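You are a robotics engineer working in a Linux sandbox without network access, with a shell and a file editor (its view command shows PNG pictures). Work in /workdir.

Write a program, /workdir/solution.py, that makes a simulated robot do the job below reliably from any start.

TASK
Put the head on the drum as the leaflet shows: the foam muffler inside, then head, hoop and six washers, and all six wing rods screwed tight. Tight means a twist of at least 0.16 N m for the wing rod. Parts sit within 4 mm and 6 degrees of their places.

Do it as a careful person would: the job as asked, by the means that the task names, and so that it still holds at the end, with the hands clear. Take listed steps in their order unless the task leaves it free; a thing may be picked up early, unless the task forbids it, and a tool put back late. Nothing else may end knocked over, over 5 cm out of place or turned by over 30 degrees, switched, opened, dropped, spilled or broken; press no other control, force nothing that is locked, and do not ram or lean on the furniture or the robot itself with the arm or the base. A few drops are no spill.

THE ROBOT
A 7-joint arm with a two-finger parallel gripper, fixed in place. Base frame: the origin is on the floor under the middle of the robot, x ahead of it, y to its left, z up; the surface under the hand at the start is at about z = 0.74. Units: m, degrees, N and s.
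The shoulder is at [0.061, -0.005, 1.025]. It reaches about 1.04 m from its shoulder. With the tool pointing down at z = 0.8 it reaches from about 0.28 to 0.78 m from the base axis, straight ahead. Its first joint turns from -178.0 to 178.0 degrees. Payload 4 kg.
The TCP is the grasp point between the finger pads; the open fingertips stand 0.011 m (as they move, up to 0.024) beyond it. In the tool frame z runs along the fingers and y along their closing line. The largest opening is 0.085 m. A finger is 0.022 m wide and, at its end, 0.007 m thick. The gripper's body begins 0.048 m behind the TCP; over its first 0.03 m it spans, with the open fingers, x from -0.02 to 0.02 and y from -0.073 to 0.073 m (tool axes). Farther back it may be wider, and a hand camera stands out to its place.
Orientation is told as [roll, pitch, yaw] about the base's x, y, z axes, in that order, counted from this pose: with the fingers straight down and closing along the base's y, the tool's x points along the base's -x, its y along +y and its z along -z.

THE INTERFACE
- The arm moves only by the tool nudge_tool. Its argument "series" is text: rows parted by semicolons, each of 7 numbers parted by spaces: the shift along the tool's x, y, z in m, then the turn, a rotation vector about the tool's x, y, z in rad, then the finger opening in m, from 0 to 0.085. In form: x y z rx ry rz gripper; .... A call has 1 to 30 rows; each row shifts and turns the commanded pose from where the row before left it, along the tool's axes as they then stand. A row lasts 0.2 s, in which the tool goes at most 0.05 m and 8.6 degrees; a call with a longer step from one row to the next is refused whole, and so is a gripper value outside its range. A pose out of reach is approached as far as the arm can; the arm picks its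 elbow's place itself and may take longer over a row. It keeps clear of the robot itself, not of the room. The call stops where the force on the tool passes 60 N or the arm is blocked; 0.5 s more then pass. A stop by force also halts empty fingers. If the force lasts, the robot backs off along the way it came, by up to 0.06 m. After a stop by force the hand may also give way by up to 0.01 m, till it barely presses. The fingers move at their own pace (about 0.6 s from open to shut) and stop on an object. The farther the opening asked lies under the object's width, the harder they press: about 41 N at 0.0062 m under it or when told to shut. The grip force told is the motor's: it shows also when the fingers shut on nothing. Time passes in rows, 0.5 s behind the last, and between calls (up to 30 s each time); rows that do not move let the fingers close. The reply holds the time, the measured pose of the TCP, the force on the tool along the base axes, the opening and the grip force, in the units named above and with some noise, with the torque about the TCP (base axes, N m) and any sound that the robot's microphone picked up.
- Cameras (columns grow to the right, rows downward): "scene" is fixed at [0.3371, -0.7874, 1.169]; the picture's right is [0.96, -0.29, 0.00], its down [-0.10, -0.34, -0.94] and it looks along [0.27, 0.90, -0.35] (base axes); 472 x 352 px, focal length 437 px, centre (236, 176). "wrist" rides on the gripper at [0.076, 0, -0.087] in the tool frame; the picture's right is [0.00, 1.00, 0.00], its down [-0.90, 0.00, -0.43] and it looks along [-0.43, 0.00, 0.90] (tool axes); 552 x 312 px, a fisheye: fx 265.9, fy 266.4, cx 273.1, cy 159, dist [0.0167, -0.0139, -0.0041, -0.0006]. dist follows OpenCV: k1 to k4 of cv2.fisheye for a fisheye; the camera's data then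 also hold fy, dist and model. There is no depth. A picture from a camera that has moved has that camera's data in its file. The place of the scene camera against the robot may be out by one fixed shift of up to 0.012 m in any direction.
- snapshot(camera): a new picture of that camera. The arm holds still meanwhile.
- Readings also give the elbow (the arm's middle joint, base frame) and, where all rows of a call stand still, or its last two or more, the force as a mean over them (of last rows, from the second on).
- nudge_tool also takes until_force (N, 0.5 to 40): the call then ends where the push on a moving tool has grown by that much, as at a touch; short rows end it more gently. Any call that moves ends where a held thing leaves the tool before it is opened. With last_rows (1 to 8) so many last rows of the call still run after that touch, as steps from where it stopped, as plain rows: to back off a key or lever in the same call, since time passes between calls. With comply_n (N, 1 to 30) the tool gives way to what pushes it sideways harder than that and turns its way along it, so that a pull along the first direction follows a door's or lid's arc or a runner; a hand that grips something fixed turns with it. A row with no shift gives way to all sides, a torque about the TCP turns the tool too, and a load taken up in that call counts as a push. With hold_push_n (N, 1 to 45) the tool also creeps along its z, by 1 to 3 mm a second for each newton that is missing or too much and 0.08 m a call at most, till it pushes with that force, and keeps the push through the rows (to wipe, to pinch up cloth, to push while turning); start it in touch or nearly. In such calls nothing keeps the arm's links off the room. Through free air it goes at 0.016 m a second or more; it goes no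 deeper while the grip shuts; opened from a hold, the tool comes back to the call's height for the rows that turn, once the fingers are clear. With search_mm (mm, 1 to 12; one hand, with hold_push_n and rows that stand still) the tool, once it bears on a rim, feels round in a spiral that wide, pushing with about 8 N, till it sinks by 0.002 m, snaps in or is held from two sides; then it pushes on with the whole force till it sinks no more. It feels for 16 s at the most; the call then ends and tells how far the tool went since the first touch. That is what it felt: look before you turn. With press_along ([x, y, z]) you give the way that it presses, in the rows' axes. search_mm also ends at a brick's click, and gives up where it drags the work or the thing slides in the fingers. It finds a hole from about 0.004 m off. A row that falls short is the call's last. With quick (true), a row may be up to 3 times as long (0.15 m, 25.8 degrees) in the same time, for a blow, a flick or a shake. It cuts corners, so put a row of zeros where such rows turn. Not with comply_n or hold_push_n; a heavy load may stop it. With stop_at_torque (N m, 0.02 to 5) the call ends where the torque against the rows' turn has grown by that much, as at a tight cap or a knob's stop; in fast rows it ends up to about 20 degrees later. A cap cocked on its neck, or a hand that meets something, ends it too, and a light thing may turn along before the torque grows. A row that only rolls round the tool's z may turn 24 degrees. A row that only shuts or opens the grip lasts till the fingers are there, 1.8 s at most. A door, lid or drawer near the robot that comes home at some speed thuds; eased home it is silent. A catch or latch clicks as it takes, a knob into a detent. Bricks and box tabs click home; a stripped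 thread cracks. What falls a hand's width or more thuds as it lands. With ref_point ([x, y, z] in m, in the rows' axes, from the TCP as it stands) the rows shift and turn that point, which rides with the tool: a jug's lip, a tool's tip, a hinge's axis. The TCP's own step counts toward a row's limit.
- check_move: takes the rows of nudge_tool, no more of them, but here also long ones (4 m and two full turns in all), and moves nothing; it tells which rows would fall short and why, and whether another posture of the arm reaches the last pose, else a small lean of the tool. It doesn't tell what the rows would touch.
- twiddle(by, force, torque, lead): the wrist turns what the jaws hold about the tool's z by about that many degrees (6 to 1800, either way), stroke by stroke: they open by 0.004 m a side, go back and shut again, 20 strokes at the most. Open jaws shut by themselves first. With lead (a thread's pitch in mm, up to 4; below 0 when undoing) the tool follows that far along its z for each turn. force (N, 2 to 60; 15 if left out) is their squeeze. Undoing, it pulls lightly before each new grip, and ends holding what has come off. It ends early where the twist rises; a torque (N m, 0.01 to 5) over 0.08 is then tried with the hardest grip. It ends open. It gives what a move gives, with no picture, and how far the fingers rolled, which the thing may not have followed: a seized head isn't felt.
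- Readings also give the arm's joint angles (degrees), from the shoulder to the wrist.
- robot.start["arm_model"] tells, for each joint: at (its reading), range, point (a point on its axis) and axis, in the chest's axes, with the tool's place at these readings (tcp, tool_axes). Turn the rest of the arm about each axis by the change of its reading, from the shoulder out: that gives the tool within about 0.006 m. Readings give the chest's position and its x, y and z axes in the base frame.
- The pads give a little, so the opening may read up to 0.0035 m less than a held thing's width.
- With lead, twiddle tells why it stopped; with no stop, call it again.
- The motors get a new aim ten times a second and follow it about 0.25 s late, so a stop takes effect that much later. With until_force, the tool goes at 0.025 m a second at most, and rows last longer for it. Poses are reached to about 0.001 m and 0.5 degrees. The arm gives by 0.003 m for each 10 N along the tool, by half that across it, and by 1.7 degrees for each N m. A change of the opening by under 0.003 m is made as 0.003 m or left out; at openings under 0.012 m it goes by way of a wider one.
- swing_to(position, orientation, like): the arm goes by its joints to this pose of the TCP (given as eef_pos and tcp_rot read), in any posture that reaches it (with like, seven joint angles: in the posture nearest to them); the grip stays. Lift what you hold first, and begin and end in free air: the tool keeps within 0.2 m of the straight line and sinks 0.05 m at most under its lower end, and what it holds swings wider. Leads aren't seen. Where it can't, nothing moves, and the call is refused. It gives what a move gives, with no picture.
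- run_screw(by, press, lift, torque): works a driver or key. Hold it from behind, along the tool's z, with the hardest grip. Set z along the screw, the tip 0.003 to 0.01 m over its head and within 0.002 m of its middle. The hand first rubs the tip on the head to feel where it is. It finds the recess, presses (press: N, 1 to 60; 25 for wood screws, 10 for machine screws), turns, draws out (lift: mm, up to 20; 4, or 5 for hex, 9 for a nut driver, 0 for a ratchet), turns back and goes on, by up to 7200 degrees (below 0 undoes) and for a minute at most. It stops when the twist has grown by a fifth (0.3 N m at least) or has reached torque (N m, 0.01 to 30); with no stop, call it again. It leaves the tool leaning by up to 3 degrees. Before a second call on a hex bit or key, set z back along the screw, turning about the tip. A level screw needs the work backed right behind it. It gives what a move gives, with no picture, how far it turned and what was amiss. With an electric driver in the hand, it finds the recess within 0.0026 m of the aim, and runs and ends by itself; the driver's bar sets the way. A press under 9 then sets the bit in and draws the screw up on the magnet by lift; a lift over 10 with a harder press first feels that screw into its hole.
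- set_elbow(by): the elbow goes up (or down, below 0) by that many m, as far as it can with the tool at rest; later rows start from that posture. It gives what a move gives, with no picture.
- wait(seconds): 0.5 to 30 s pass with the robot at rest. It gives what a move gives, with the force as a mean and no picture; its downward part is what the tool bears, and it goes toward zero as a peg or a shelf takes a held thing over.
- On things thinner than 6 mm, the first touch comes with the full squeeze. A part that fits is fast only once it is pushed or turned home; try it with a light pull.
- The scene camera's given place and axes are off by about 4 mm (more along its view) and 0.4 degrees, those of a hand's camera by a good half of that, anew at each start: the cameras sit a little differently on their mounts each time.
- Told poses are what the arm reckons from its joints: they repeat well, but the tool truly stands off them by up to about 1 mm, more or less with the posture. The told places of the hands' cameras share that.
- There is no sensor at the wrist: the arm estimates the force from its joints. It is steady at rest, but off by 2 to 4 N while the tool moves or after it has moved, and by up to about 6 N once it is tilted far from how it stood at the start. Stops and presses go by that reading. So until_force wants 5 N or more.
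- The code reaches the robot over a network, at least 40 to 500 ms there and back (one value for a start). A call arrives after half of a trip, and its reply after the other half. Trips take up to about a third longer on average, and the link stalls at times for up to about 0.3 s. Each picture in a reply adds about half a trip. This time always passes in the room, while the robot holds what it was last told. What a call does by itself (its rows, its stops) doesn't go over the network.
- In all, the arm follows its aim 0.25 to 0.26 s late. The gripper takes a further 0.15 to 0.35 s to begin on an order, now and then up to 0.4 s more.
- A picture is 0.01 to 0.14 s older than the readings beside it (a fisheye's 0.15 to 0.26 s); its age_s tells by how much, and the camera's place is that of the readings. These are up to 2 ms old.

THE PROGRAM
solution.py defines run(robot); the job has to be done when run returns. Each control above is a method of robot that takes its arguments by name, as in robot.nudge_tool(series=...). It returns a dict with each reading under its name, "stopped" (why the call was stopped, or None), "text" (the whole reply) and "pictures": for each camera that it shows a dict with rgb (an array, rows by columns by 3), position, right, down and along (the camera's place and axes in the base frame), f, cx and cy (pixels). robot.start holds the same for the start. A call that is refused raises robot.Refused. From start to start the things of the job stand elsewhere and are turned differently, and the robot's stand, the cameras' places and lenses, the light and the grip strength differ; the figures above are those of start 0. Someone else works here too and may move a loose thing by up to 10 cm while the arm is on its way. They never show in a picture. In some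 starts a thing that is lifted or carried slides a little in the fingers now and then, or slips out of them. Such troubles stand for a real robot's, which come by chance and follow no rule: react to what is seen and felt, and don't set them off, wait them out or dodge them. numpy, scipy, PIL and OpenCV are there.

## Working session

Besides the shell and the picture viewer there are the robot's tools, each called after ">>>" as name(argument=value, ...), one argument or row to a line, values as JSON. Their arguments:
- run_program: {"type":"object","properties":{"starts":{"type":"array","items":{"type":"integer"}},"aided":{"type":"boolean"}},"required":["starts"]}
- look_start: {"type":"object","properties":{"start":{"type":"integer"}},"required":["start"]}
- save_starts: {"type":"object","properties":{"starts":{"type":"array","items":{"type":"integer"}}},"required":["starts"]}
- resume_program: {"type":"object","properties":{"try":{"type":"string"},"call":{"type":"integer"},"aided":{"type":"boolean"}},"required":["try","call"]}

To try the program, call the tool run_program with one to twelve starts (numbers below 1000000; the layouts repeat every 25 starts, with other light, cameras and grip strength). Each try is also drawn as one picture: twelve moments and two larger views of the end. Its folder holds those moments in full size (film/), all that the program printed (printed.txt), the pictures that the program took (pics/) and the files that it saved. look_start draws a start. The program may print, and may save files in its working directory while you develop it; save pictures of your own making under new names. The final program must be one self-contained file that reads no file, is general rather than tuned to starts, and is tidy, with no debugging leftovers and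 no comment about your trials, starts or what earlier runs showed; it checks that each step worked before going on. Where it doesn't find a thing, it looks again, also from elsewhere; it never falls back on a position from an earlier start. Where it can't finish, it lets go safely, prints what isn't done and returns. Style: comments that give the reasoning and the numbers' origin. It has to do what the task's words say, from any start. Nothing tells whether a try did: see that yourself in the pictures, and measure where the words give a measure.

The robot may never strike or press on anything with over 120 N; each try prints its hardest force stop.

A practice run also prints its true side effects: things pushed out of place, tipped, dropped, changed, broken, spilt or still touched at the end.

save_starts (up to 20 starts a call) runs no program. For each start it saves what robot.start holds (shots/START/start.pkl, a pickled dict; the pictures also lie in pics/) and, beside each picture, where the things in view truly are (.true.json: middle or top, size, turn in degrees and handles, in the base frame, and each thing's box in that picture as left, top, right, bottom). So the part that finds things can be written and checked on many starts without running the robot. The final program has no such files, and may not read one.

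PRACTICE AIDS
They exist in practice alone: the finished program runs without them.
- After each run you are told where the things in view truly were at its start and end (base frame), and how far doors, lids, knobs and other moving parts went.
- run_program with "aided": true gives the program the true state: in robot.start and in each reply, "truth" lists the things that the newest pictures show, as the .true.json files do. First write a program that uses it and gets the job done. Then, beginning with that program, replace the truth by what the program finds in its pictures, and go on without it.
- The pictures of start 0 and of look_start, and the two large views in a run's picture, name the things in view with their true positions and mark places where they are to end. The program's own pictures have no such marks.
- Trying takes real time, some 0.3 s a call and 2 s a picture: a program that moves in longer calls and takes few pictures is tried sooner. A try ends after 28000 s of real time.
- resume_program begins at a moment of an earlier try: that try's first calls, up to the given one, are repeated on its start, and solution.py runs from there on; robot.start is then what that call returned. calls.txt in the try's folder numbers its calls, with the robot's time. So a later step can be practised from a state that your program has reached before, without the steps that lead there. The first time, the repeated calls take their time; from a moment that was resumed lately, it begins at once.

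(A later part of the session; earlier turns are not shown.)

```bash
cd /workdir && wc -l src/*.py exp/*.py && cat src/a_core.py src/b_solid.py src/c_arm.py
```

```text
   177 src/a_core.py
   101 src/b_solid.py
   197 src/c_arm.py
   150 src/d_view.py
    60 src/e_board.py
   144 src/f_fit.py
   146 src/g_rods.py
   141 src/h_things.py
   187 src/i_plan.py
   237 src/j_bench.py
   110 src/k_hand.py
   127 src/l_rack.py
   251 src/m_parts.py
   191 src/n_fasten.py
    46 exp/base.py
    63 exp/dev.py
    19 exp/e1.py
    33 exp/e10.py
     5 exp/e11.py
    37 exp/e12.py
    19 exp/e13.py
    22 exp/e14.py
    26 exp/e2.py
    20 exp/e3.py
    17 exp/e4.py
    19 exp/e5.py
    25 exp/e6.py
    13 exp/e7.py
    28 exp/e8.py
    13 exp/e9.py
    59 exp/hooks.py
    21 exp/j1.py
    22 exp/k1.py
     7 exp/r1.py
  2733 total
from contextlib import contextmanager, suppress
from functools import cached_property, lru_cache
from itertools import islice, product

import cv2
import numpy as np
from scipy import ndimage
from scipy.optimize import least_squares, minimize
from scipy.spatial import cKDTree
from scipy.spatial.transform import Rotation

UP = np.array([0.0, 0.0, 1.0])
DOWN = np.diag([-1.0, 1.0, -1.0])      # tool axes at roll = pitch = yaw = 0
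TABLE = 0.74
CAMERA = np.array([0.076, 0.0, -0.087])     # the hand's camera in the tool frame


class Failed(Exception):
    """A step could not be done."""


class Mishap(Failed):
    """A try at a step went wrong in a way that a fresh look and a new try may mend."""


def unit(v):
    v = np.asarray(v, float)
    return v / np.linalg.norm(v)


def turn(axis, degrees):
    return Rotation.from_rotvec(unit(axis) * np.radians(degrees)).as_matrix()


def heading(degrees):
    return np.array([np.cos(np.radians(degrees)), np.sin(np.radians(degrees)), 0.0])


def bearing(v):
    return float(np.degrees(np.arctan2(v[1], v[0])))


def wrap(degrees, period=360.0):
    return (degrees + period / 2) % period - period / 2


def angle(u, v):
    return float(np.degrees(np.arccos(np.clip(unit(u) @ unit(v), -1, 1))))


def turn_onto(u, v):
    """The least turn that takes one direction to the other."""
    return turn(np.cross(u, v) + 1e-9, angle(u, v))


def turn_between(A, B):
    return float(np.degrees(np.arccos(np.clip((np.trace(A.T @ B) - 1) / 2, -1, 1))))


def at(p, z):
    return np.array([p[0], p[1], z])


def tool(yaw, lean=0.0, roll=0.0):
    """Tool axes: the fingers lean from straight down toward the heading yaw, and the
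    camera (at roll 0) is behind them, looking that way too."""
    return turn(UP, yaw) @ turn([0, 1, 0], -lean) @ DOWN @ turn(UP, roll)


def frame(z, y):
    """Axes with the given z, and a y as near as can be to the given one."""
    z = unit(z)
    x = unit(np.cross(y, z))
    return np.column_stack([x, np.cross(z, x), z])


def tip_reach(opening):
    """How far the fingertips stand beyond the TCP. They swing on parallel links, 57.5 mm long,
    which gives the stated 11 mm when open and 24 mm when shut."""
    return np.sqrt(0.0575 ** 2 - (opening / 2 - 0.0055) ** 2) - 0.033


class Kinematics:
    """The arm's own model, used to choose postures that keep clear of the joint limits."""

    def __init__(self, start):
        model = start["arm_model"]
        chest = np.array(start["chest position"])
        self.zero = np.array(model["at"], float)
        self.limit = np.array(model["range"], float)
        self.points = np.array(model["point"]) + chest
        self.axes = np.array([unit(a) for a in model["axis"]])
        self.cross = np.array([np.cross(np.eye(3), a) for a in self.axes])
        self.tcp = np.array(model["tcp"]) + chest
        self.tool_axes = Rotation.from_matrix(np.array(model["tool_axes"]).T).as_matrix()

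    def forward(self, q):
        """TCP, tool axes, and the place and axis of every joint."""
        R, t = np.eye(3), np.zeros(3)
        points, axes = np.empty((7, 3)), np.empty((7, 3))
        for i, a in enumerate(np.radians(q - self.zero)):
            points[i], axes[i] = R @ self.points[i] + t, R @ self.axes[i]
            K = self.cross[i]
            R = R @ (np.eye(3) + np.sin(a) * K + (1 - np.cos(a)) * K @ K)
            t = points[i] - R @ self.points[i]
        return R @ self.tcp + t, R @ self.tool_axes, points, axes

    def solve(self, p, R, q, swivel=0.05):
        """Damped least squares from q; by default the elbow's swivel (joint 3) is nearly held."""
        q = np.array(q, float)
        weight = np.array([1, 1, swivel, 1, 1, 1, 1])
        for _ in range(40):
            here, axes_now, points, axes = self.forward(q)
            error = np.r_[p - here, 0.3 * Rotation.from_matrix(R @ axes_now.T).as_rotvec()]
            size = np.linalg.norm(error)
            if size < 3e-4:
                return q
            J = np.vstack([np.cross(axes, here - points).T, 0.3 * axes.T]) * weight
            step = weight * (J.T @ np.linalg.solve(J @ J.T + 2e-4 * np.eye(6), error))
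            q += np.degrees(step * min(1.0, 0.5 / np.abs(step).max()))
        return None

    def margin(self, q):
        """Degrees left to the nearest joint limit; a nearly straight elbow counts as one."""
        return min(np.min(q - self.limit[:, 0]), np.min(self.limit[:, 1] - q), q[3] - 12)

    def awkward(self, q):
        """How much a posture is to be avoided: near a limit, with the elbow swung out or low, or the
        wrist turned over or nearly straight."""
        return (3 * max(25 - self.margin(q), 0) + 0.8 * abs(q[2]) + 2 * max(q[1] - 80, 0)
                + 0.6 * max(abs(q[4]) - 90, 0) + 2 * max(20 - abs(q[5]), 0))

    def track(self, q, poses):
        """The posture that rows through these poses end in, for the arm follows them with the least
        motion of its joints; None if that runs into a limit."""
        least = min(2, self.margin(q) - 1)
        for p, R in poses:
            q = self.solve(p, R, q, swivel=1)
            if q is None or self.margin(q) < least:
                return None
        return q

    def postures(self, p, R):
        """Elbow-up postures that reach the pose, with either bend of the wrist."""
        wrist = p - 0.31 * R[:, 2]
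        found = []
        for swivel in (0, 25, -25, 55, -55):
            seed = [bearing(wrist - self.points[0]) + 0.5 * swivel, 40, swivel, 80, 0, 0, 0]
            q = self.aim_wrist(wrist, R, np.array(seed, float))
            q = None if q is None else self.solve(p, R, q)
            if q is None:
                continue
            for flip in (0, 1):
                other = wrap(q + flip * np.array([0, 0, 0, 0, 180, -2 * q[5], 180]))
                other = self.solve(p, R, other)
                if other is not None and self.margin(wrap(other)) > 0:
                    found.append(wrap(other))
        return found

    def aim_wrist(self, wrist, R, q):
        """A first guess: joints 1, 2 and 4 bring the wrist there, 5 to 7 give the orientation."""
        for _ in range(15):
            _, _, points, axes = self.forward(q)
            error = wrist - points[5]
            if np.linalg.norm(error) < 0.004:
                break
            J = np.cross(axes[[0, 1, 3]], points[5] - points[[0, 1, 3]]).T
            step = J.T @ np.linalg.solve(J @ J.T + 1e-3 * np.eye(3), error)
            q[[0, 1, 3]] += np.degrees(step * min(1.0, 0.4 / np.abs(step).max()))
        else:
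            if np.linalg.norm(error) > 0.02:
                return None
        _, straight, _, axes = self.forward(q)
        basis = frame(axes[4], axes[5])
        a, b, c = Rotation.from_matrix(basis.T @ R @ straight.T @ basis).as_euler("ZYZ", degrees=True)
        q[4:] = a, b, c * np.sign(axes[4] @ axes[6])
        return q


# ---------------------------------------------------------------------------- solids

class Box:
    def __init__(self, centre, axes, half):
        self.centre, self.axes, self.half = np.array(centre), axes, np.array(half)
        self.reach = np.linalg.norm(half)

    def distance(self, points):
        d = np.abs((points - self.centre) @ self.axes) - self.half
        return np.linalg.norm(np.maximum(d, 0), axis=-1) + np.minimum(d.max(-1), 0)

    def entry(self, eye, rays):
        """How far along each ray from the eye the box begins; 9 where the ray misses it."""
        start, way = (eye - self.centre) @ self.axes, rays @ self.axes + 1e-12
        a, b = (-self.half - start) / way, (self.half - start) / way
        enter = np.minimum(a, b).max(-1)
        return np.where((enter < np.maximum(a, b).min(-1)) & (enter > 0), enter, 9.0)


class Cylinder:
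    """From one end's middle to the other's; with a bore it is a tube."""

    def __init__(self, a, b, radius, bore=None):
        self.centre, self.axis = (a + b) / 2, unit(b - a)
        self.half, self.radius, self.bore = np.linalg.norm(b - a) / 2, radius, bore
        self.reach = np.hypot(self.half, radius)

    def distance(self, points):
        v = points - self.centre
        h = v @ self.axis
        r = np.sqrt(np.maximum((v * v).sum(-1) - h * h, 0))
        across = r - self.radius if self.bore is None else np.maximum(r - self.radius, self.bore - r)
        along = np.abs(h) - self.half
        return np.hypot(np.maximum(across, 0), np.maximum(along, 0)) + np.minimum(np.maximum(across, along), 0)

    def entry(self, eye, rays):
        """How far along each ray from the eye the cylinder begins; 9 where the ray misses it."""
        axes = frame(self.axis, [0.6, 0.7, 0.1])
        start, way = (eye - self.centre) @ axes, rays @ axes + 1e-12
        flat = (way[..., :2] ** 2).sum(-1)
        nearest = -(way[..., :2] @ start[:2]) / flat
        chord = nearest ** 2 - (start[:2] @ start[:2] - self.radius ** 2) / flat
        a, b = (-self.half - start[2]) / way[..., 2], (self.half - start[2]) / way[..., 2]
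        enter = np.maximum(nearest - np.sqrt(np.abs(chord)), np.minimum(a, b))
        leave = np.minimum(nearest + np.sqrt(np.abs(chord)), np.maximum(a, b))
        return np.where((chord > 0) & (enter < leave) & (enter > 0), enter, 9.0)


class Heap:
    """A shapeless thing, as a cloud of balls."""

    def __init__(self, points, radius):
        self.tree, self.radius, self.centre = cKDTree(points), radius, points.mean(0)
        self.reach = np.linalg.norm(points - self.centre, axis=1).max() + radius

    def distance(self, points):
        return np.minimum(self.tree.query(points, distance_upper_bound=0.08)[0], 0.08) - self.radius


def post(p, low, high, radius, bore=None):
    return Cylinder(at(p, low), at(p, high), radius, bore)


@lru_cache(None)
def hand_shape(opening):
    """The hand as balls (x, y, z, radius) in the tool frame. The fingertips are bare points of
    their surface; the rest, measured off pictures of the hand, is a little too big."""
    tip, h = tip_reach(opening), opening / 2
    balls = []
    for back, thick in ((0, .007), (.004, .007), (.008, .007), (.013, .008), (.019, .009), (.026, .012),
                        (.0375, .020)):
        balls += [(x, side * y, tip - back, 0) for x in np.linspace(-.011, .011, 6)
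                  for y in (h, h + thick) for side in (-1, 1)]
    for back, wide in ((.047, .031), (.059, .041), (.072, .052), (.087, .063), (.104, .063)):
        outer = min(h + wide, .075)
        balls += [(x, y, tip - back, .009) for x in (-.012, .012)
                  for y in np.linspace(.009 - outer, outer - .009, 7) if back > .06 or abs(y) > h + .008]
    balls += [(0, 0, z, .05) for z in np.arange(-.115, -.33, -.03)]
    balls += [(.078, y, -.095, .022) for y in (-.008, .008)] + [(.055, 0, -.115, .022)]
    balls += [(.055, y, -.175, .032) for y in (-.02, .02)]
    return np.array(balls)


TIP_CORNERS = [0, 1, 2, 3, 20, 21, 22, 23]      # among the hand's balls


def gaps(points, radii, solids):
    """The least gap between a group of balls (the last axis but one) and the table or the solids."""
    gap = (points[..., 2] - radii).min(-1) - TABLE
    low, high = points.reshape(-1, 3).min(0), points.reshape(-1, 3).max(0)
    for solid in solids:
        if np.linalg.norm(solid.centre - np.clip(solid.centre, low, high)) < solid.reach + 0.08:
            gap = np.minimum(gap, (solid.distance(points) - radii).min(-1))
    return gap


def clearance(p, R, balls, solids):
    """The gap that balls riding with a tool at this pose, or at each of many poses, keep to the solids."""
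    return gaps(p[..., None, :] + balls[:, :3] @ np.swapaxes(R, -1, -2), balls[:, 3], solids)


# ---------------------------------------------------------------------------- the arm

class Arm:
    """Moves the tool to poses given in the base frame."""

    def __init__(self, robot):
        self.robot = robot
        self.kin = Kinematics(robot.start)
        self.read(robot.start)
        self.grip = min(self.opening, 0.085)
        self.load = np.zeros((0, 4))        # what the hand holds, as balls in the tool frame
        self.rebase()

    def read(self, reply):
        self.reply = reply
        self.p = np.array(reply["eef_pos"], float)
        self.R = Rotation.from_euler("xyz", reply["tcp_rot"], degrees=True).as_matrix() @ DOWN
        self.q = np.array(reply["joint angles"], float)
        self.force = np.array(reply["wrist_force"], float)
        self.opening = reply["opening"]
        self.stopped = reply["stopped"]
        return reply

    def rebase(self):
        """Rows count from the commanded pose, which is not told: take the measured one for it."""
        self.aim_p, self.aim_R, self.samples = self.p, self.R, 1

    def refine(self, at_most=4):
        """In free air the arm comes to rest within about 0.7 mm of its commanded pose, now on this
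        side and now on that, so a running mean of the readings finds that pose."""
        self.samples = min(self.samples + 1, at_most)
        spin = Rotation.from_matrix(self.aim_R.T @ self.R).as_rotvec()
        self.aim_p = self.aim_p + (self.p - self.aim_p) / self.samples
        self.aim_R = self.aim_R @ Rotation.from_rotvec(spin / self.samples).as_matrix()

    def send(self, rows, **options):
        for i in range(0, len(rows), 30):
            series = "; ".join(" ".join("%.6f" % x for x in row) for row in rows[i:i + 30])
            self.read(self.robot.nudge_tool(series=series, **options))
            if self.stopped:
                break

    def rows(self, poses, step=0.045, twist=8.0):
        """Straight legs through the poses, cut into rows of at most this step (m) and twist (degrees)."""
        rows, p0, R0 = [], self.aim_p, self.aim_R
        for p, R in poses:
            shift, spin = p - p0, Rotation.from_matrix(R0.T @ R).as_rotvec()
            n = int(np.ceil(max(np.linalg.norm(shift) / step, np.degrees(np.linalg.norm(spin)) / twist, 1)))
            for i in range(n):
                axes = R0 @ Rotation.from_rotvec(spin * i / n).as_matrix()
                rows.append([*(axes.T @ shift / n), *(spin / n), self.grip])
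            p0, R0 = p, R
        return rows

    def follow(self, poses, step=0.045, twist=8.0, **options):
        """Goes through the poses; True if nothing stopped it."""
        self.send(self.rows(poses, step, twist), **options)
        self.aim_p, self.aim_R = poses[-1]
        if self.stopped or "hold_push_n" in options:
            self.rebase()
        return not self.stopped

    def move(self, p, R=None, **options):
        return self.follow([(np.array(p, float), self.aim_R if R is None else R)], **options)

    def shift(self, by, **options):
        return self.move(self.aim_p + by, **options)

    def roll(self, degrees, advance=0.0, twist=23.0, **options):
        """Turns about the tool's z by rows of at most this twist, and goes so far along it."""
        n = int(abs(degrees) / twist) + 1
        self.send([[0, 0, advance / n, 0, 0, np.radians(degrees) / n, self.grip]] * n, **options)
        self.aim_p, self.aim_R = self.aim_p + advance * self.aim_R[:, 2], self.aim_R @ turn(UP, degrees)
        if self.stopped:
            self.rebase()

    def rest(self, seconds=0.5):
        self.read(self.robot.wait(seconds=seconds))

    def set_grip(self, opening):
        self.grip = float(np.clip(opening, 0, 0.085))
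        self.send([[0, 0, 0, 0, 0, 0, self.grip]])
        return self.opening

    def arrived(self):
        return np.linalg.norm(self.p - self.aim_p) < 0.004 and turn_between(self.R, self.aim_R) < 2.5

    def strain(self, q):
        return 0.2 * np.abs(q - self.q).max() + self.kin.awkward(q)

    def postures(self, p, R):
        """The postures that have a pose in comfortable reach, best first."""
        return sorted([q for q in self.kin.postures(p, R) if self.kin.margin(q) > 6], key=self.strain)

    def reaches(self, p, R):
        return bool(self.postures(p, R))

    def raised(self, p, R, q, height):
        """The pose lifted to that height, and drawn in toward the shoulder or pushed out from it if reach
        calls for that, with its posture."""
        inward = unit(at(self.kin.points[1] - p, 0))
        for draw in sorted(np.arange(-0.1, 0.2, 0.02), key=abs):
            there = at(p, max(height, p[2])) + inward * draw
            posture = self.kin.solve(there, R, q)
            if posture is not None and self.kin.margin(posture) > min(3, self.kin.margin(q) - 1):
                return there, posture
        return p, q

    def sweep(self, first, last):
        """The poses that the tool takes when all joints go evenly from one posture to another."""
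        poses = [self.kin.forward(first + (last - first) * t)[:2] for t in np.linspace(0, 1, 41)]
        step, twist = (0.03, 5.5) if len(self.load) else (0.042, 7.6)
        pace = np.cumsum([0] + [max(np.linalg.norm(p - o) / step, turn_between(R, O) / twist)
                                for (o, O), (p, R) in zip(poses, poses[1:])])
        marks = np.interp(np.linspace(0, pace[-1], int(pace[-1]) + 2), pace, np.linspace(0, 1, 41))
        return [self.kin.forward(first + (last - first) * t)[:2] for t in marks]

    def route(self, p, R, goal, solids, heights):
        """Up, across at the first of the heights that is clear of the solids, and down to a posture: the
        poses on the way and the posture over the goal. None if no height is clear."""
        balls = np.vstack([hand_shape(round(max(self.grip, self.opening), 3)), self.load])
        for height in heights:
            up, first = self.raised(self.aim_p, self.aim_R, self.q, height)
            over, last = self.raised(p, R, goal, height)
            across = self.sweep(first, last)
            if clearance(*map(np.array, zip(*across)), balls, solids).min() > 0.015:
                return [(up, self.aim_R)] + across[1:-1] + [(over, R)], last
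        return None

    def swing(self, goal, pose=None):
        """Goes by the joints to a posture, in legs so short that the tool strays and sinks less than
        swing_to allows, for then it takes the straight way. False if that is refused."""
        def direct(first, last):
            way = np.array([pose[0] for pose in self.sweep(first, last)])
            return min(way[0, 2], way[-1, 2]) - way[:, 2].min() < 0.03 and \
                np.linalg.norm(way - np.linspace(way[0], way[-1], len(way)), axis=1).max() < 0.12

        for legs in range(1, 9):
            stops = np.linspace(self.q, goal, legs + 1)
            if all(map(direct, stops, stops[1:])):
                break
        poses = [self.kin.forward(q)[:2] for q in stops[1:]]
        for q, (p, R) in zip(stops[1:], poses[:-1] + [pose or poses[-1]]):
            angles = Rotation.from_matrix(R @ DOWN.T @ turn([0, 1, 0], 0.001)).as_euler("xyz", degrees=True)
            try:
                self.read(self.robot.swing_to(position=p.tolist(), orientation=angles.tolist(), like=q.tolist()))
            except self.robot.Refused as refusal:
                LOG('   REFUSED', self.q.round(), q.round(), goal.round(), p, refusal)
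                return False
            self.aim_p, self.aim_R, self.samples = p, R, 4
            self.report_trouble()
        return True

    def swing_round(self, goal, pose):
        """The hand may have no room to turn while the arm is folded up: this turns it with the arm raised
        and half stretched, where it hangs free over all that is on the table."""
        return all(self.swing(np.r_[q[0], 15, 0, 85, q[4:]]) for q in (self.q, goal)) and self.swing(goal, pose)

    def travel(self, p, R, solids):
        """Goes to a pose over the solids: by rows if they lead to a good posture, else by the slower swing."""
        p = np.array(p, float)
        goals = self.postures(p, R)
        for goal in goals[:4]:
            lowest = max(p[2], self.aim_p[2])
            heights = [lowest] + [h for h in (0.87, 0.90, 0.93, 0.97, 1.01, 1.06, 1.12) if h > lowest + 0.01]
            route = self.route(p, R, goal, solids, heights)
            end = route and self.kin.track(self.q, route[0] + [(p, R)])
            if end is not None and self.kin.awkward(end) < self.kin.awkward(goal) + 25:
                self.follow(route[0])
                self.report_trouble()
                ROWS(self, route, end)
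                break
            route = self.route(p, R, goal, solids, [max(lowest, 0.97)] + [h for h in heights[1:] if h > 0.97])
            if route:
                MARK(self)
                self.move(*route[0][0])
                self.report_trouble()
                if self.swing(route[1], route[0][-1]) or self.swing_round(route[1], route[0][-1]):
                    SWUNG(self, end)
                    break
        else:
            raise Mishap("there is no way to a place" if goals else "a place is out of reach")
        self.refine()
        if np.linalg.norm(p - self.aim_p) > 1e-4:
            self.move(p, R)
            self.report_trouble()
            self.refine()
        if not self.arrived():
            self.rebase()
            raise Mishap("the arm fell short of a place")

    def report_trouble(self):
        if self.stopped:
            self.rebase()
            raise Mishap("the move was stopped: " + self.stopped)
```

```bash
cd /workdir && cat src/d_view.py src/e_board.py src/f_fit.py
```

```text
# ---------------------------------------------------------------------------- pictures

class View:
    """A picture of the hand's fisheye camera. `mount` is what is known of the camera's seat error,
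    a shift (m) and a turn (rad) in its own axes; `gain` takes out the colour cast; `hand` is the
    tool's pose and opening; `screens` are solids that hide what is behind them."""

    def __init__(self, picture, mount, gain, hand, screens=()):
        self.rgb = np.asarray(picture["rgb"], np.float32) * np.float32(gain)
        self.height, self.width = self.rgb.shape[:2]
        told = np.column_stack([picture["right"], picture["down"], picture["along"]])
        self.told_axes = Rotation.from_matrix(told).as_matrix()
        self.told_origin = np.array(picture["position"], float)
        self.focal = np.array([picture["f"], picture.get("fy", picture["f"])])
        self.centre = np.array([picture["cx"], picture["cy"]])
        self.k = np.array(picture["dist"], float)
        self.seat(mount)
        self.screens = screens
        self.free = self.clear_of_hand(*hand)
        self.smooth = cv2.GaussianBlur(self.rgb, (0, 0), 0.7)
        # Logarithms make colours and contrasts the same in light and shade; the 8 tames the noise in the dark.
        self.log = np.log(self.smooth + 8)
        self.warm = self.log[..., 0] - self.log[..., 1]
        self.blue = self.log[..., 2] - self.log[..., 1]

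    def clear_of_hand(self, p, R, opening):
        """The pixels that show neither the fingers nor the lens's black corners."""
        rows, columns = np.mgrid[:self.height, :self.width]
        off_axis = np.hypot(columns - self.centre[0], rows - self.centre[1]) / self.focal[0]
        free = (off_axis < 1.08).astype(np.uint8)
        balls = hand_shape(round(opening, 3))
        for side in (-1, 1):
            finger = balls[(side * balls[:, 1] > opening / 2 - 1e-3) & (balls[:, 2] > -0.06)]
            for part in (finger[finger[:, 3] == 0], finger[finger[:, 2] < tip_reach(opening) - 0.037]):
                outline = cv2.convexHull(self.project(p + part[:, :3] @ R.T).astype(np.int32))
                cv2.fillConvexPoly(free, outline, 0)
        return cv2.erode(free, np.ones((13, 13)), borderValue=0).astype(np.float32)

    def seat(self, mount):
        self.origin = self.told_origin + self.told_axes @ mount[:3]
        self.axes = self.told_axes @ Rotation.from_rotvec(mount[3:6]).as_matrix()

    def bend(self, theta):
        t = theta * theta
        return theta * (1 + t * (self.k[0] + t * (self.k[1] + t * (self.k[2] + t * self.k[3]))))

    def project(self, points):
        c = (np.asarray(points) - self.origin) @ self.axes
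        r = np.maximum(np.hypot(c[..., 0], c[..., 1]), 1e-9)
        theta = np.arctan2(r, c[..., 2])
        radius = self.bend(np.minimum(theta, 1.3)) + 5 * np.maximum(theta - 1.3, 0)
        return self.centre + self.focal * c[..., :2] * (radius / r)[..., None]

    def rays(self, pixels):
        m = (np.asarray(pixels, float) - self.centre) / self.focal
        radius = np.maximum(np.hypot(m[..., 0], m[..., 1]), 1e-9)
        theta = radius.copy()
        for _ in range(6):
            theta = np.minimum(theta + radius - self.bend(theta), 1.4)
        c = np.concatenate([m * (np.sin(theta) / radius)[..., None], np.cos(theta)[..., None]], -1)
        return c @ self.axes.T

    def on_level(self, pixels, z):
        d = self.rays(pixels)
        return self.origin + d * ((z - self.origin[2]) / np.minimum(d[..., 2], -1e-3))[..., None]

    def sample(self, image, pixels):
        """The image's values at these pixels, interpolated; zero outside."""
        flat = np.asarray(pixels, np.float32).reshape(-1, 2)
        padded = np.zeros((len(flat) // 1000 + 1, 1000, 2), np.float32)     # OpenCV wants a picture's shape
        padded.reshape(-1, 2)[:len(flat)] = flat
        values = cv2.remap(np.asarray(image, np.float32), padded, None, cv2.INTER_LINEAR)
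        return values.reshape(-1, *image.shape[2:])[:len(flat)].reshape(np.shape(pixels)[:-1] + image.shape[2:])

    @cached_property
    def depth(self):
        """How far off each pixel's sight line meets a screen, as far as 1 m; 0 where the hand is."""
        rows, columns = np.mgrid[:self.height:2, :self.width:2] + 0.5
        rays = self.rays(np.dstack([columns, rows]))
        depth = np.min([np.ones(rows.shape)] + [solid.entry(self.origin, rays) for solid in self.screens], 0)
        return np.float32(depth).repeat(2, 0).repeat(2, 1)[:self.height, :self.width] * self.free

    def shows(self, points, pixels):
        """Which of the points are in the picture, and hidden neither by the hand nor by a screen."""
        return np.linalg.norm(points - self.origin, axis=-1) < self.sample(self.depth, pixels) + 0.004

    # Colour classes, as log(red / green) and log(blue / green) after the cast is taken out:
    # table -0.21, -0.24; wood 0.18, -0.35; foam 0.13, -0.65; washers 0.9, -0.2; shirt 0.6, -0.5.
    @cached_property
    def red(self):
        return np.minimum(self.warm + self.blue, 0.45) * (self.blue < 0.2)

    @cached_property
    def dark(self):
        return -self.log[..., 1]

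    @cached_property
    def greyness(self):
        """Zero for the table, for wood and for their blends; 0.3 for black, white and steel."""
        return self.blue + 0.316 + 0.244 * self.warm

    @cached_property
    def steel(self):
        return np.clip((self.greyness - 0.13) / 0.1, -1, 1)

    @cached_property
    def foam(self):
        yellow = np.minimum((-self.blue - 1.3 * self.warm - 0.25) / 0.15, (self.warm + 0.06) / 0.06)
        return np.clip(yellow, 0, 1)

    @cached_property
    def cloth(self):
        return np.float32(self.warm > 0.42)

    @cached_property
    def rod(self):
        """How much each pixel looks like part of a wing rod (0 to 1): greyer than the ground about it, as
        black as only a wing is, or a thin warm streak, the steel shank, on the green table."""
        grey = self.greyness
        ground = np.float32((self.green() | self.wood()) & (self.free > 0) & (grey < 0.16))
        usual = cv2.GaussianBlur(grey * ground, (0, 0), 12) / (cv2.GaussianBlur(ground, (0, 0), 12) + 1e-4)
        value = self.smooth.max(2)
        light = np.median(value[ground > 0]) if ground.any() else 100
        dent = cv2.morphologyEx(self.log[..., 1], cv2.MORPH_BLACKHAT, np.ones((29, 29)))
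        black = np.maximum(np.minimum((dent - 0.3) / 0.4, (0.45 - value / light) / 0.15),
                           np.minimum((dent - 0.85) / 0.25, (0.75 - value / light) / 0.15))
        behind = cv2.morphologyEx(self.warm, cv2.MORPH_OPEN, np.ones((13, 13)))
        streak = (self.warm - behind - 0.06) / 0.12 * (behind < -0.08)
        rod = np.maximum((grey - usual - 0.03) / 0.12, streak) * (self.warm < 0.45)     # no washer or cloth
        rod = np.clip(np.maximum(rod, black), 0, 1)
        # Anything too wide for a wing is something else: the drum head, a cloth, the floor.
        wide = cv2.morphologyEx(cv2.blur(rod, (5, 5)), cv2.MORPH_OPEN, np.ones((45, 45)))
        return np.clip(rod - cv2.dilate(wide, np.ones((9, 9))), 0, 1) * (self.blue < 0.2)

    def green(self):
        return (self.warm < -0.08) & (self.blue < -0.08)

    def wood(self):
        return (self.warm > 0.05) & (self.warm < 0.36) & (self.blue < -0.18) & (self.blue > -0.52)


def colour_gain(rgb):
    """Channel gains that give the green table its usual colour."""
    pixels = cv2.blur(np.asarray(rgb, np.float32), (5, 5)).reshape(-1, 3)
    table = pixels[(pixels[:, 1] > 1.1 * pixels[:, [0, 2]].max(1)) & (pixels[:, 1] > 60)]
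    if len(table) < 2000:
        return np.ones(3)
    return np.array([0.795, 1.0, 0.77]) / np.median(table / table[:, 1:2], axis=0)


# ---------------------------------------------------------------------------- the work board

class Board:
    """The work board and its fixtures. Its frame has a pointing away from the robot and b to the
    left; all sizes were measured off calibrated pictures."""
    TOP, HALF = 0.754, np.array([0.165, 0.435])
    RACK_TOP, STRIP_TOP, ROW = 0.792, 0.770, -0.142

    def __init__(self, x, y, yaw):
        self.origin, self.yaw, self.axes = np.array([x, y, 0.0]), yaw, turn(UP, yaw)
        self.rack_holes = [self.place(self.ROW, 0.17 + 0.047 * k, self.RACK_TOP) for k in range(6)]
        self.washer_seats = [self.place(self.ROW, -0.18 - 0.045 * k, self.STRIP_TOP) for k in range(6)]
        self.rack = self.block(-0.157, -0.127, 0.15, 0.425, self.RACK_TOP)
        self.solids = [self.block(-0.165, 0.165, -0.435, 0.435, self.TOP), self.rack,
                       self.block(-0.157, -0.127, -0.42, -0.165, self.STRIP_TOP),
                       post(self.place(0.022, 0.295), TABLE, 0.798, 0.06)]      # the head's pedestal
        self.leaflet = self.block(0.19, 0.40, -0.21, 0.21, 1.0)

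    def place(self, a, b, z=0.0):
        return self.origin + self.axes @ [a, b, z]

    def moved(self, dx, dy, degrees):
        return Board(self.origin[0] + dx, self.origin[1] + dy, self.yaw + degrees)

    def local(self, points):
        return (points - self.origin) @ self.axes

    def grid(self, corner, far_corner, step, heights):
        a, b, z = np.meshgrid(*[np.arange(low, high, step) for low, high in zip(corner, far_corner)], heights)
        return np.column_stack([a.ravel(), b.ravel(), z.ravel()]) @ self.axes.T + self.origin

    def block(self, a0, a1, b0, b1, top):
        return Box(self.place((a0 + a1) / 2, (b0 + b1) / 2, (TABLE + top) / 2), self.axes,
                   [(a1 - a0) / 2, (b1 - b0) / 2, (top - TABLE) / 2])


def find_board(views):
    """Lays the board's outline over a bird's-eye map of wood against table. Gives the best board and
    the share of its outline that the pictures bear out."""
    cell = 0.006
    x, y = np.meshgrid(np.arange(-0.5, 1.4, cell), np.arange(-1.3, 1.3, cell), indexing="ij")
    votes = np.zeros(x.shape, np.float32)
    for view in views:
        pixels = view.project(np.stack([x, y, np.full(x.shape, Board.TOP)], -1))
        votes += view.sample((1.0 * view.wood() - view.green()) * view.free, pixels)
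    votes = np.clip(votes, -1, 1)
    u, v = np.meshgrid(*[np.arange(-85, 86) * cell] * 2, indexing="ij")
    best = (-np.inf, None)
    for yaw in np.arange(-90, 90, 2.0):
        c, s = heading(yaw)[:2]
        outside = np.maximum(np.abs(c * u + s * v) - Board.HALF[0], np.abs(c * v - s * u) - Board.HALF[1])
        stencil = np.float32(-np.clip(outside / cell, -1, 1) * (np.abs(outside) < 0.035))
        score = cv2.filter2D(votes, -1, stencil, borderType=cv2.BORDER_CONSTANT) / np.abs(stencil).sum()
        i = np.unravel_index(np.argmax(score), score.shape)
        if score[i] > best[0]:
            best = (score[i], (x[i], y[i], yaw))
    share, (x, y, yaw) = best
    return Board(x, y, yaw if heading(yaw)[:2] @ [x, y] > 0 else wrap(yaw + 180)), share


# ---------------------------------------------------------------------------- fitting shapes to pictures

def ring(radius, z=0.0, centre=(0.0, 0.0), n=24):
    t = np.arange(n) * 2 * np.pi / n
    return np.column_stack([centre[0] + radius * np.cos(t), centre[1] + radius * np.sin(t), np.full(n, z)])


def barrel(radius, low, high, n=24):
    return np.vstack([ring(radius, low, n=n), ring(radius, high, n=n)])


class Shape:
    """What a thing looks like: convex parts in its own frame, and the paint (a channel of View) that is
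    high on it. Of a solid only the common outline of the parts shows, else each part's own; outlines
    nearer to its axis than `core` are left out."""

    def __init__(self, parts, paint=None, solid=True, core=0.0):
        self.parts, self.paint, self.solid, self.core = parts, paint, solid, core


def outline(view, shape, p, R):
    """Visible points along the shape's outline, in its frame, with their outward normals in the picture."""
    hulls, points, normals, owner = [], [], [], []
    for k, part in enumerate(shape.parts):
        pixels = view.project(p + part @ R.T)
        order = cv2.convexHull(pixels.astype(np.float32), returnPoints=False).ravel()
        order = np.append(order, order[0])
        sides = np.diff(pixels[order], axis=0)
        lengths = np.hypot(*sides.T) + 1e-9
        outward = sides[:, ::-1] * [1, -1] / lengths[:, None]
        hulls.append((outward, (outward * pixels[order[:-1]]).sum(1)))
        walked = np.cumsum(lengths)
        marks = np.linspace(0, walked[-1], int(np.clip(walked[-1] / 2.5, 8, 120)), endpoint=False)
        i = np.searchsorted(walked, marks, side="right")
        back = ((walked[i] - marks) / lengths[i])[:, None]
        points.append(part[order[i]] * back + part[order[i + 1]] * (1 - back))
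        normals.append(outward[i])
        owner.append(np.full(len(i), k))
    points, normals, owner = np.vstack(points), np.vstack(normals), np.concatenate(owner)
    world = p + points @ R.T
    pixels = view.project(world)
    keep = view.shows(world, pixels) & (np.hypot(points[:, 0], points[:, 1]) >= shape.core)
    if shape.solid:
        for k, (outward, offsets) in enumerate(hulls):
            keep &= (owner == k) | (((pixels + 1.5 * normals) @ outward.T - offsets).max(1) > 0)
    return points[keep], normals[keep]


def edges_near(view, paint, pixels, normals, span):
    """For each outline point, how far out along its normal the clearest edge lies, and how clear it is
    (0 to 1). A paint is a channel that is high inside the body; without one, any change of colour counts."""
    steps = np.arange(-span - 1, span + 1.1, 0.5)
    profile = view.sample(getattr(view, paint or "smooth"), pixels[:, None] + normals[:, None] * steps[:, None])
    drop = profile[:, :-4] - profile[:, 4:]
    if paint:
        drop = np.maximum(drop, 0)
    else:
        drop = np.linalg.norm(drop, axis=-1) / (profile.mean((1, 2))[:, None] + 20)
    steps = steps[2:-2]
    peaks = np.zeros(drop.shape, bool)
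    peaks[:, 1:-1] = (drop[:, 1:-1] >= drop[:, :-2]) & (drop[:, 1:-1] > drop[:, 2:])
    merit = peaks * drop / (drop + 0.25) * np.exp(-0.5 * (steps / span) ** 2)
    i, rows = np.clip(merit.argmax(1), 1, len(steps) - 2), np.arange(len(drop))
    before, top, after = drop[rows, i - 1], drop[rows, i], drop[rows, i + 1]
    fine = 0.25 * (after - before) / np.maximum(2 * top - before - after, 1e-6)
    return steps[i] + np.clip(fine, -0.25, 0.25), peaks[rows, i] * np.clip(top / 0.15 - 0.4, 0, 1)


def fit(views, shape, p, R, play, spans=(5, 3, 2, 2)):
    """Pulls a shape's outline onto the edges in the pictures, searching so many pixels to either side in
    each round. The paint tells which edge is meant, but misplaces it by a pixel, so the narrow rounds do
    without. `play` is how far the guess may be out along and about the base axes (m, degrees; 0 holds it).
    Gives the pose and the share of the visible outline that lies on an edge."""
    scale = np.r_[play[:3], np.radians(play[3:])]
    x, share = np.zeros(6), 0.0

    def pose(x):
        return p + x[:3] * scale[:3], Rotation.from_rotvec(x[3:] * scale[3:]).as_matrix() @ R

    for span in spans:
        here, axes = pose(x)
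        slopes, misses, clear = [], [], []
        for view in views:
            points, normals = outline(view, shape, here, axes)
            if not len(points):
                continue
            arms = points @ axes.T
            pixels = view.project(here + arms)
            miss, clearness = edges_near(view, shape.paint if span > 2 else None, pixels, normals, span)
            push = np.stack([((view.project(here + arms + 1e-4 * e) - pixels) * normals).sum(1) / 1e-4
                             for e in np.eye(3)], 1)
            slopes.append(np.hstack([push, np.cross(arms, push)]) * scale)
            misses.append(miss)
            clear.append(clearness)
        if sum(map(len, misses)) < 8:
            return p, R, 0.0
        J, miss, clear = np.vstack(slopes), np.concatenate(misses), np.concatenate(clear)
        step = np.zeros(6)
        for width in span * np.array([2.0, 0.8, 0.5, 0.35, 0.3]):
            # Neighbouring points err together, so each counts as if it were a few pixels unsure.
            weight = 0.3 * clear / (1 + ((miss - J @ step) / width) ** 2) ** 2
            step = np.linalg.solve(J.T @ (J * weight[:, None]) + np.eye(6), J.T @ (weight * miss) - x)
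        x = x + step
        share = np.mean(clear * (np.abs(miss - J @ step) < 1))
    return (*pose(x), share)


def seek(views, paint, marks, guess, reach, yaws, lifts):
    """Slides, turns and lifts a pattern of marks (x, y, z, weight) within reach of the guess to where it
    gathers most paint."""
    steps = np.arange(-reach, reach + 0.001, 0.003)
    grid = guess + np.array([(x, y, z) for x in steps for y in steps for z in lifts])
    images = [cv2.GaussianBlur(getattr(view, paint), (0, 0), 1.5) * view.free for view in views]
    scores = np.zeros((len(yaws), len(grid)))
    for score, yaw in zip(scores, yaws):
        points = grid[:, None] + marks[:, :3] @ turn(UP, yaw).T
        for view, image in zip(views, images):
            score += view.sample(image, view.project(points)) @ marks[:, 3]
    k, i = np.unravel_index(np.argmax(scores), scores.shape)
    return grid[i], turn(UP, yaws[k])


def votes(views, images, points):
    """The mean of the images over the pictures that show each point. Near pictures count more, and one
    picture alone is held in doubt."""
    total, weights = np.zeros(len(points)), np.zeros(len(points))
    for view, image in zip(views, images):
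        pixels = view.project(points)
        weight = view.shows(points, pixels) * 0.06 / ((points - view.origin) ** 2).sum(1)
        total += weight * view.sample(image, pixels)
        weights += weight
    return total / (weights + 1)


def peaks(points, scores, least, apart):
    """The best-scoring points, no two nearer than `apart`."""
    points = points[scores > least][np.argsort(-scores[scores > least])]
    found = []
    while len(points):
        found.append(points[0])
        points = points[np.linalg.norm(points - points[0], axis=1) > apart]
    return found
```

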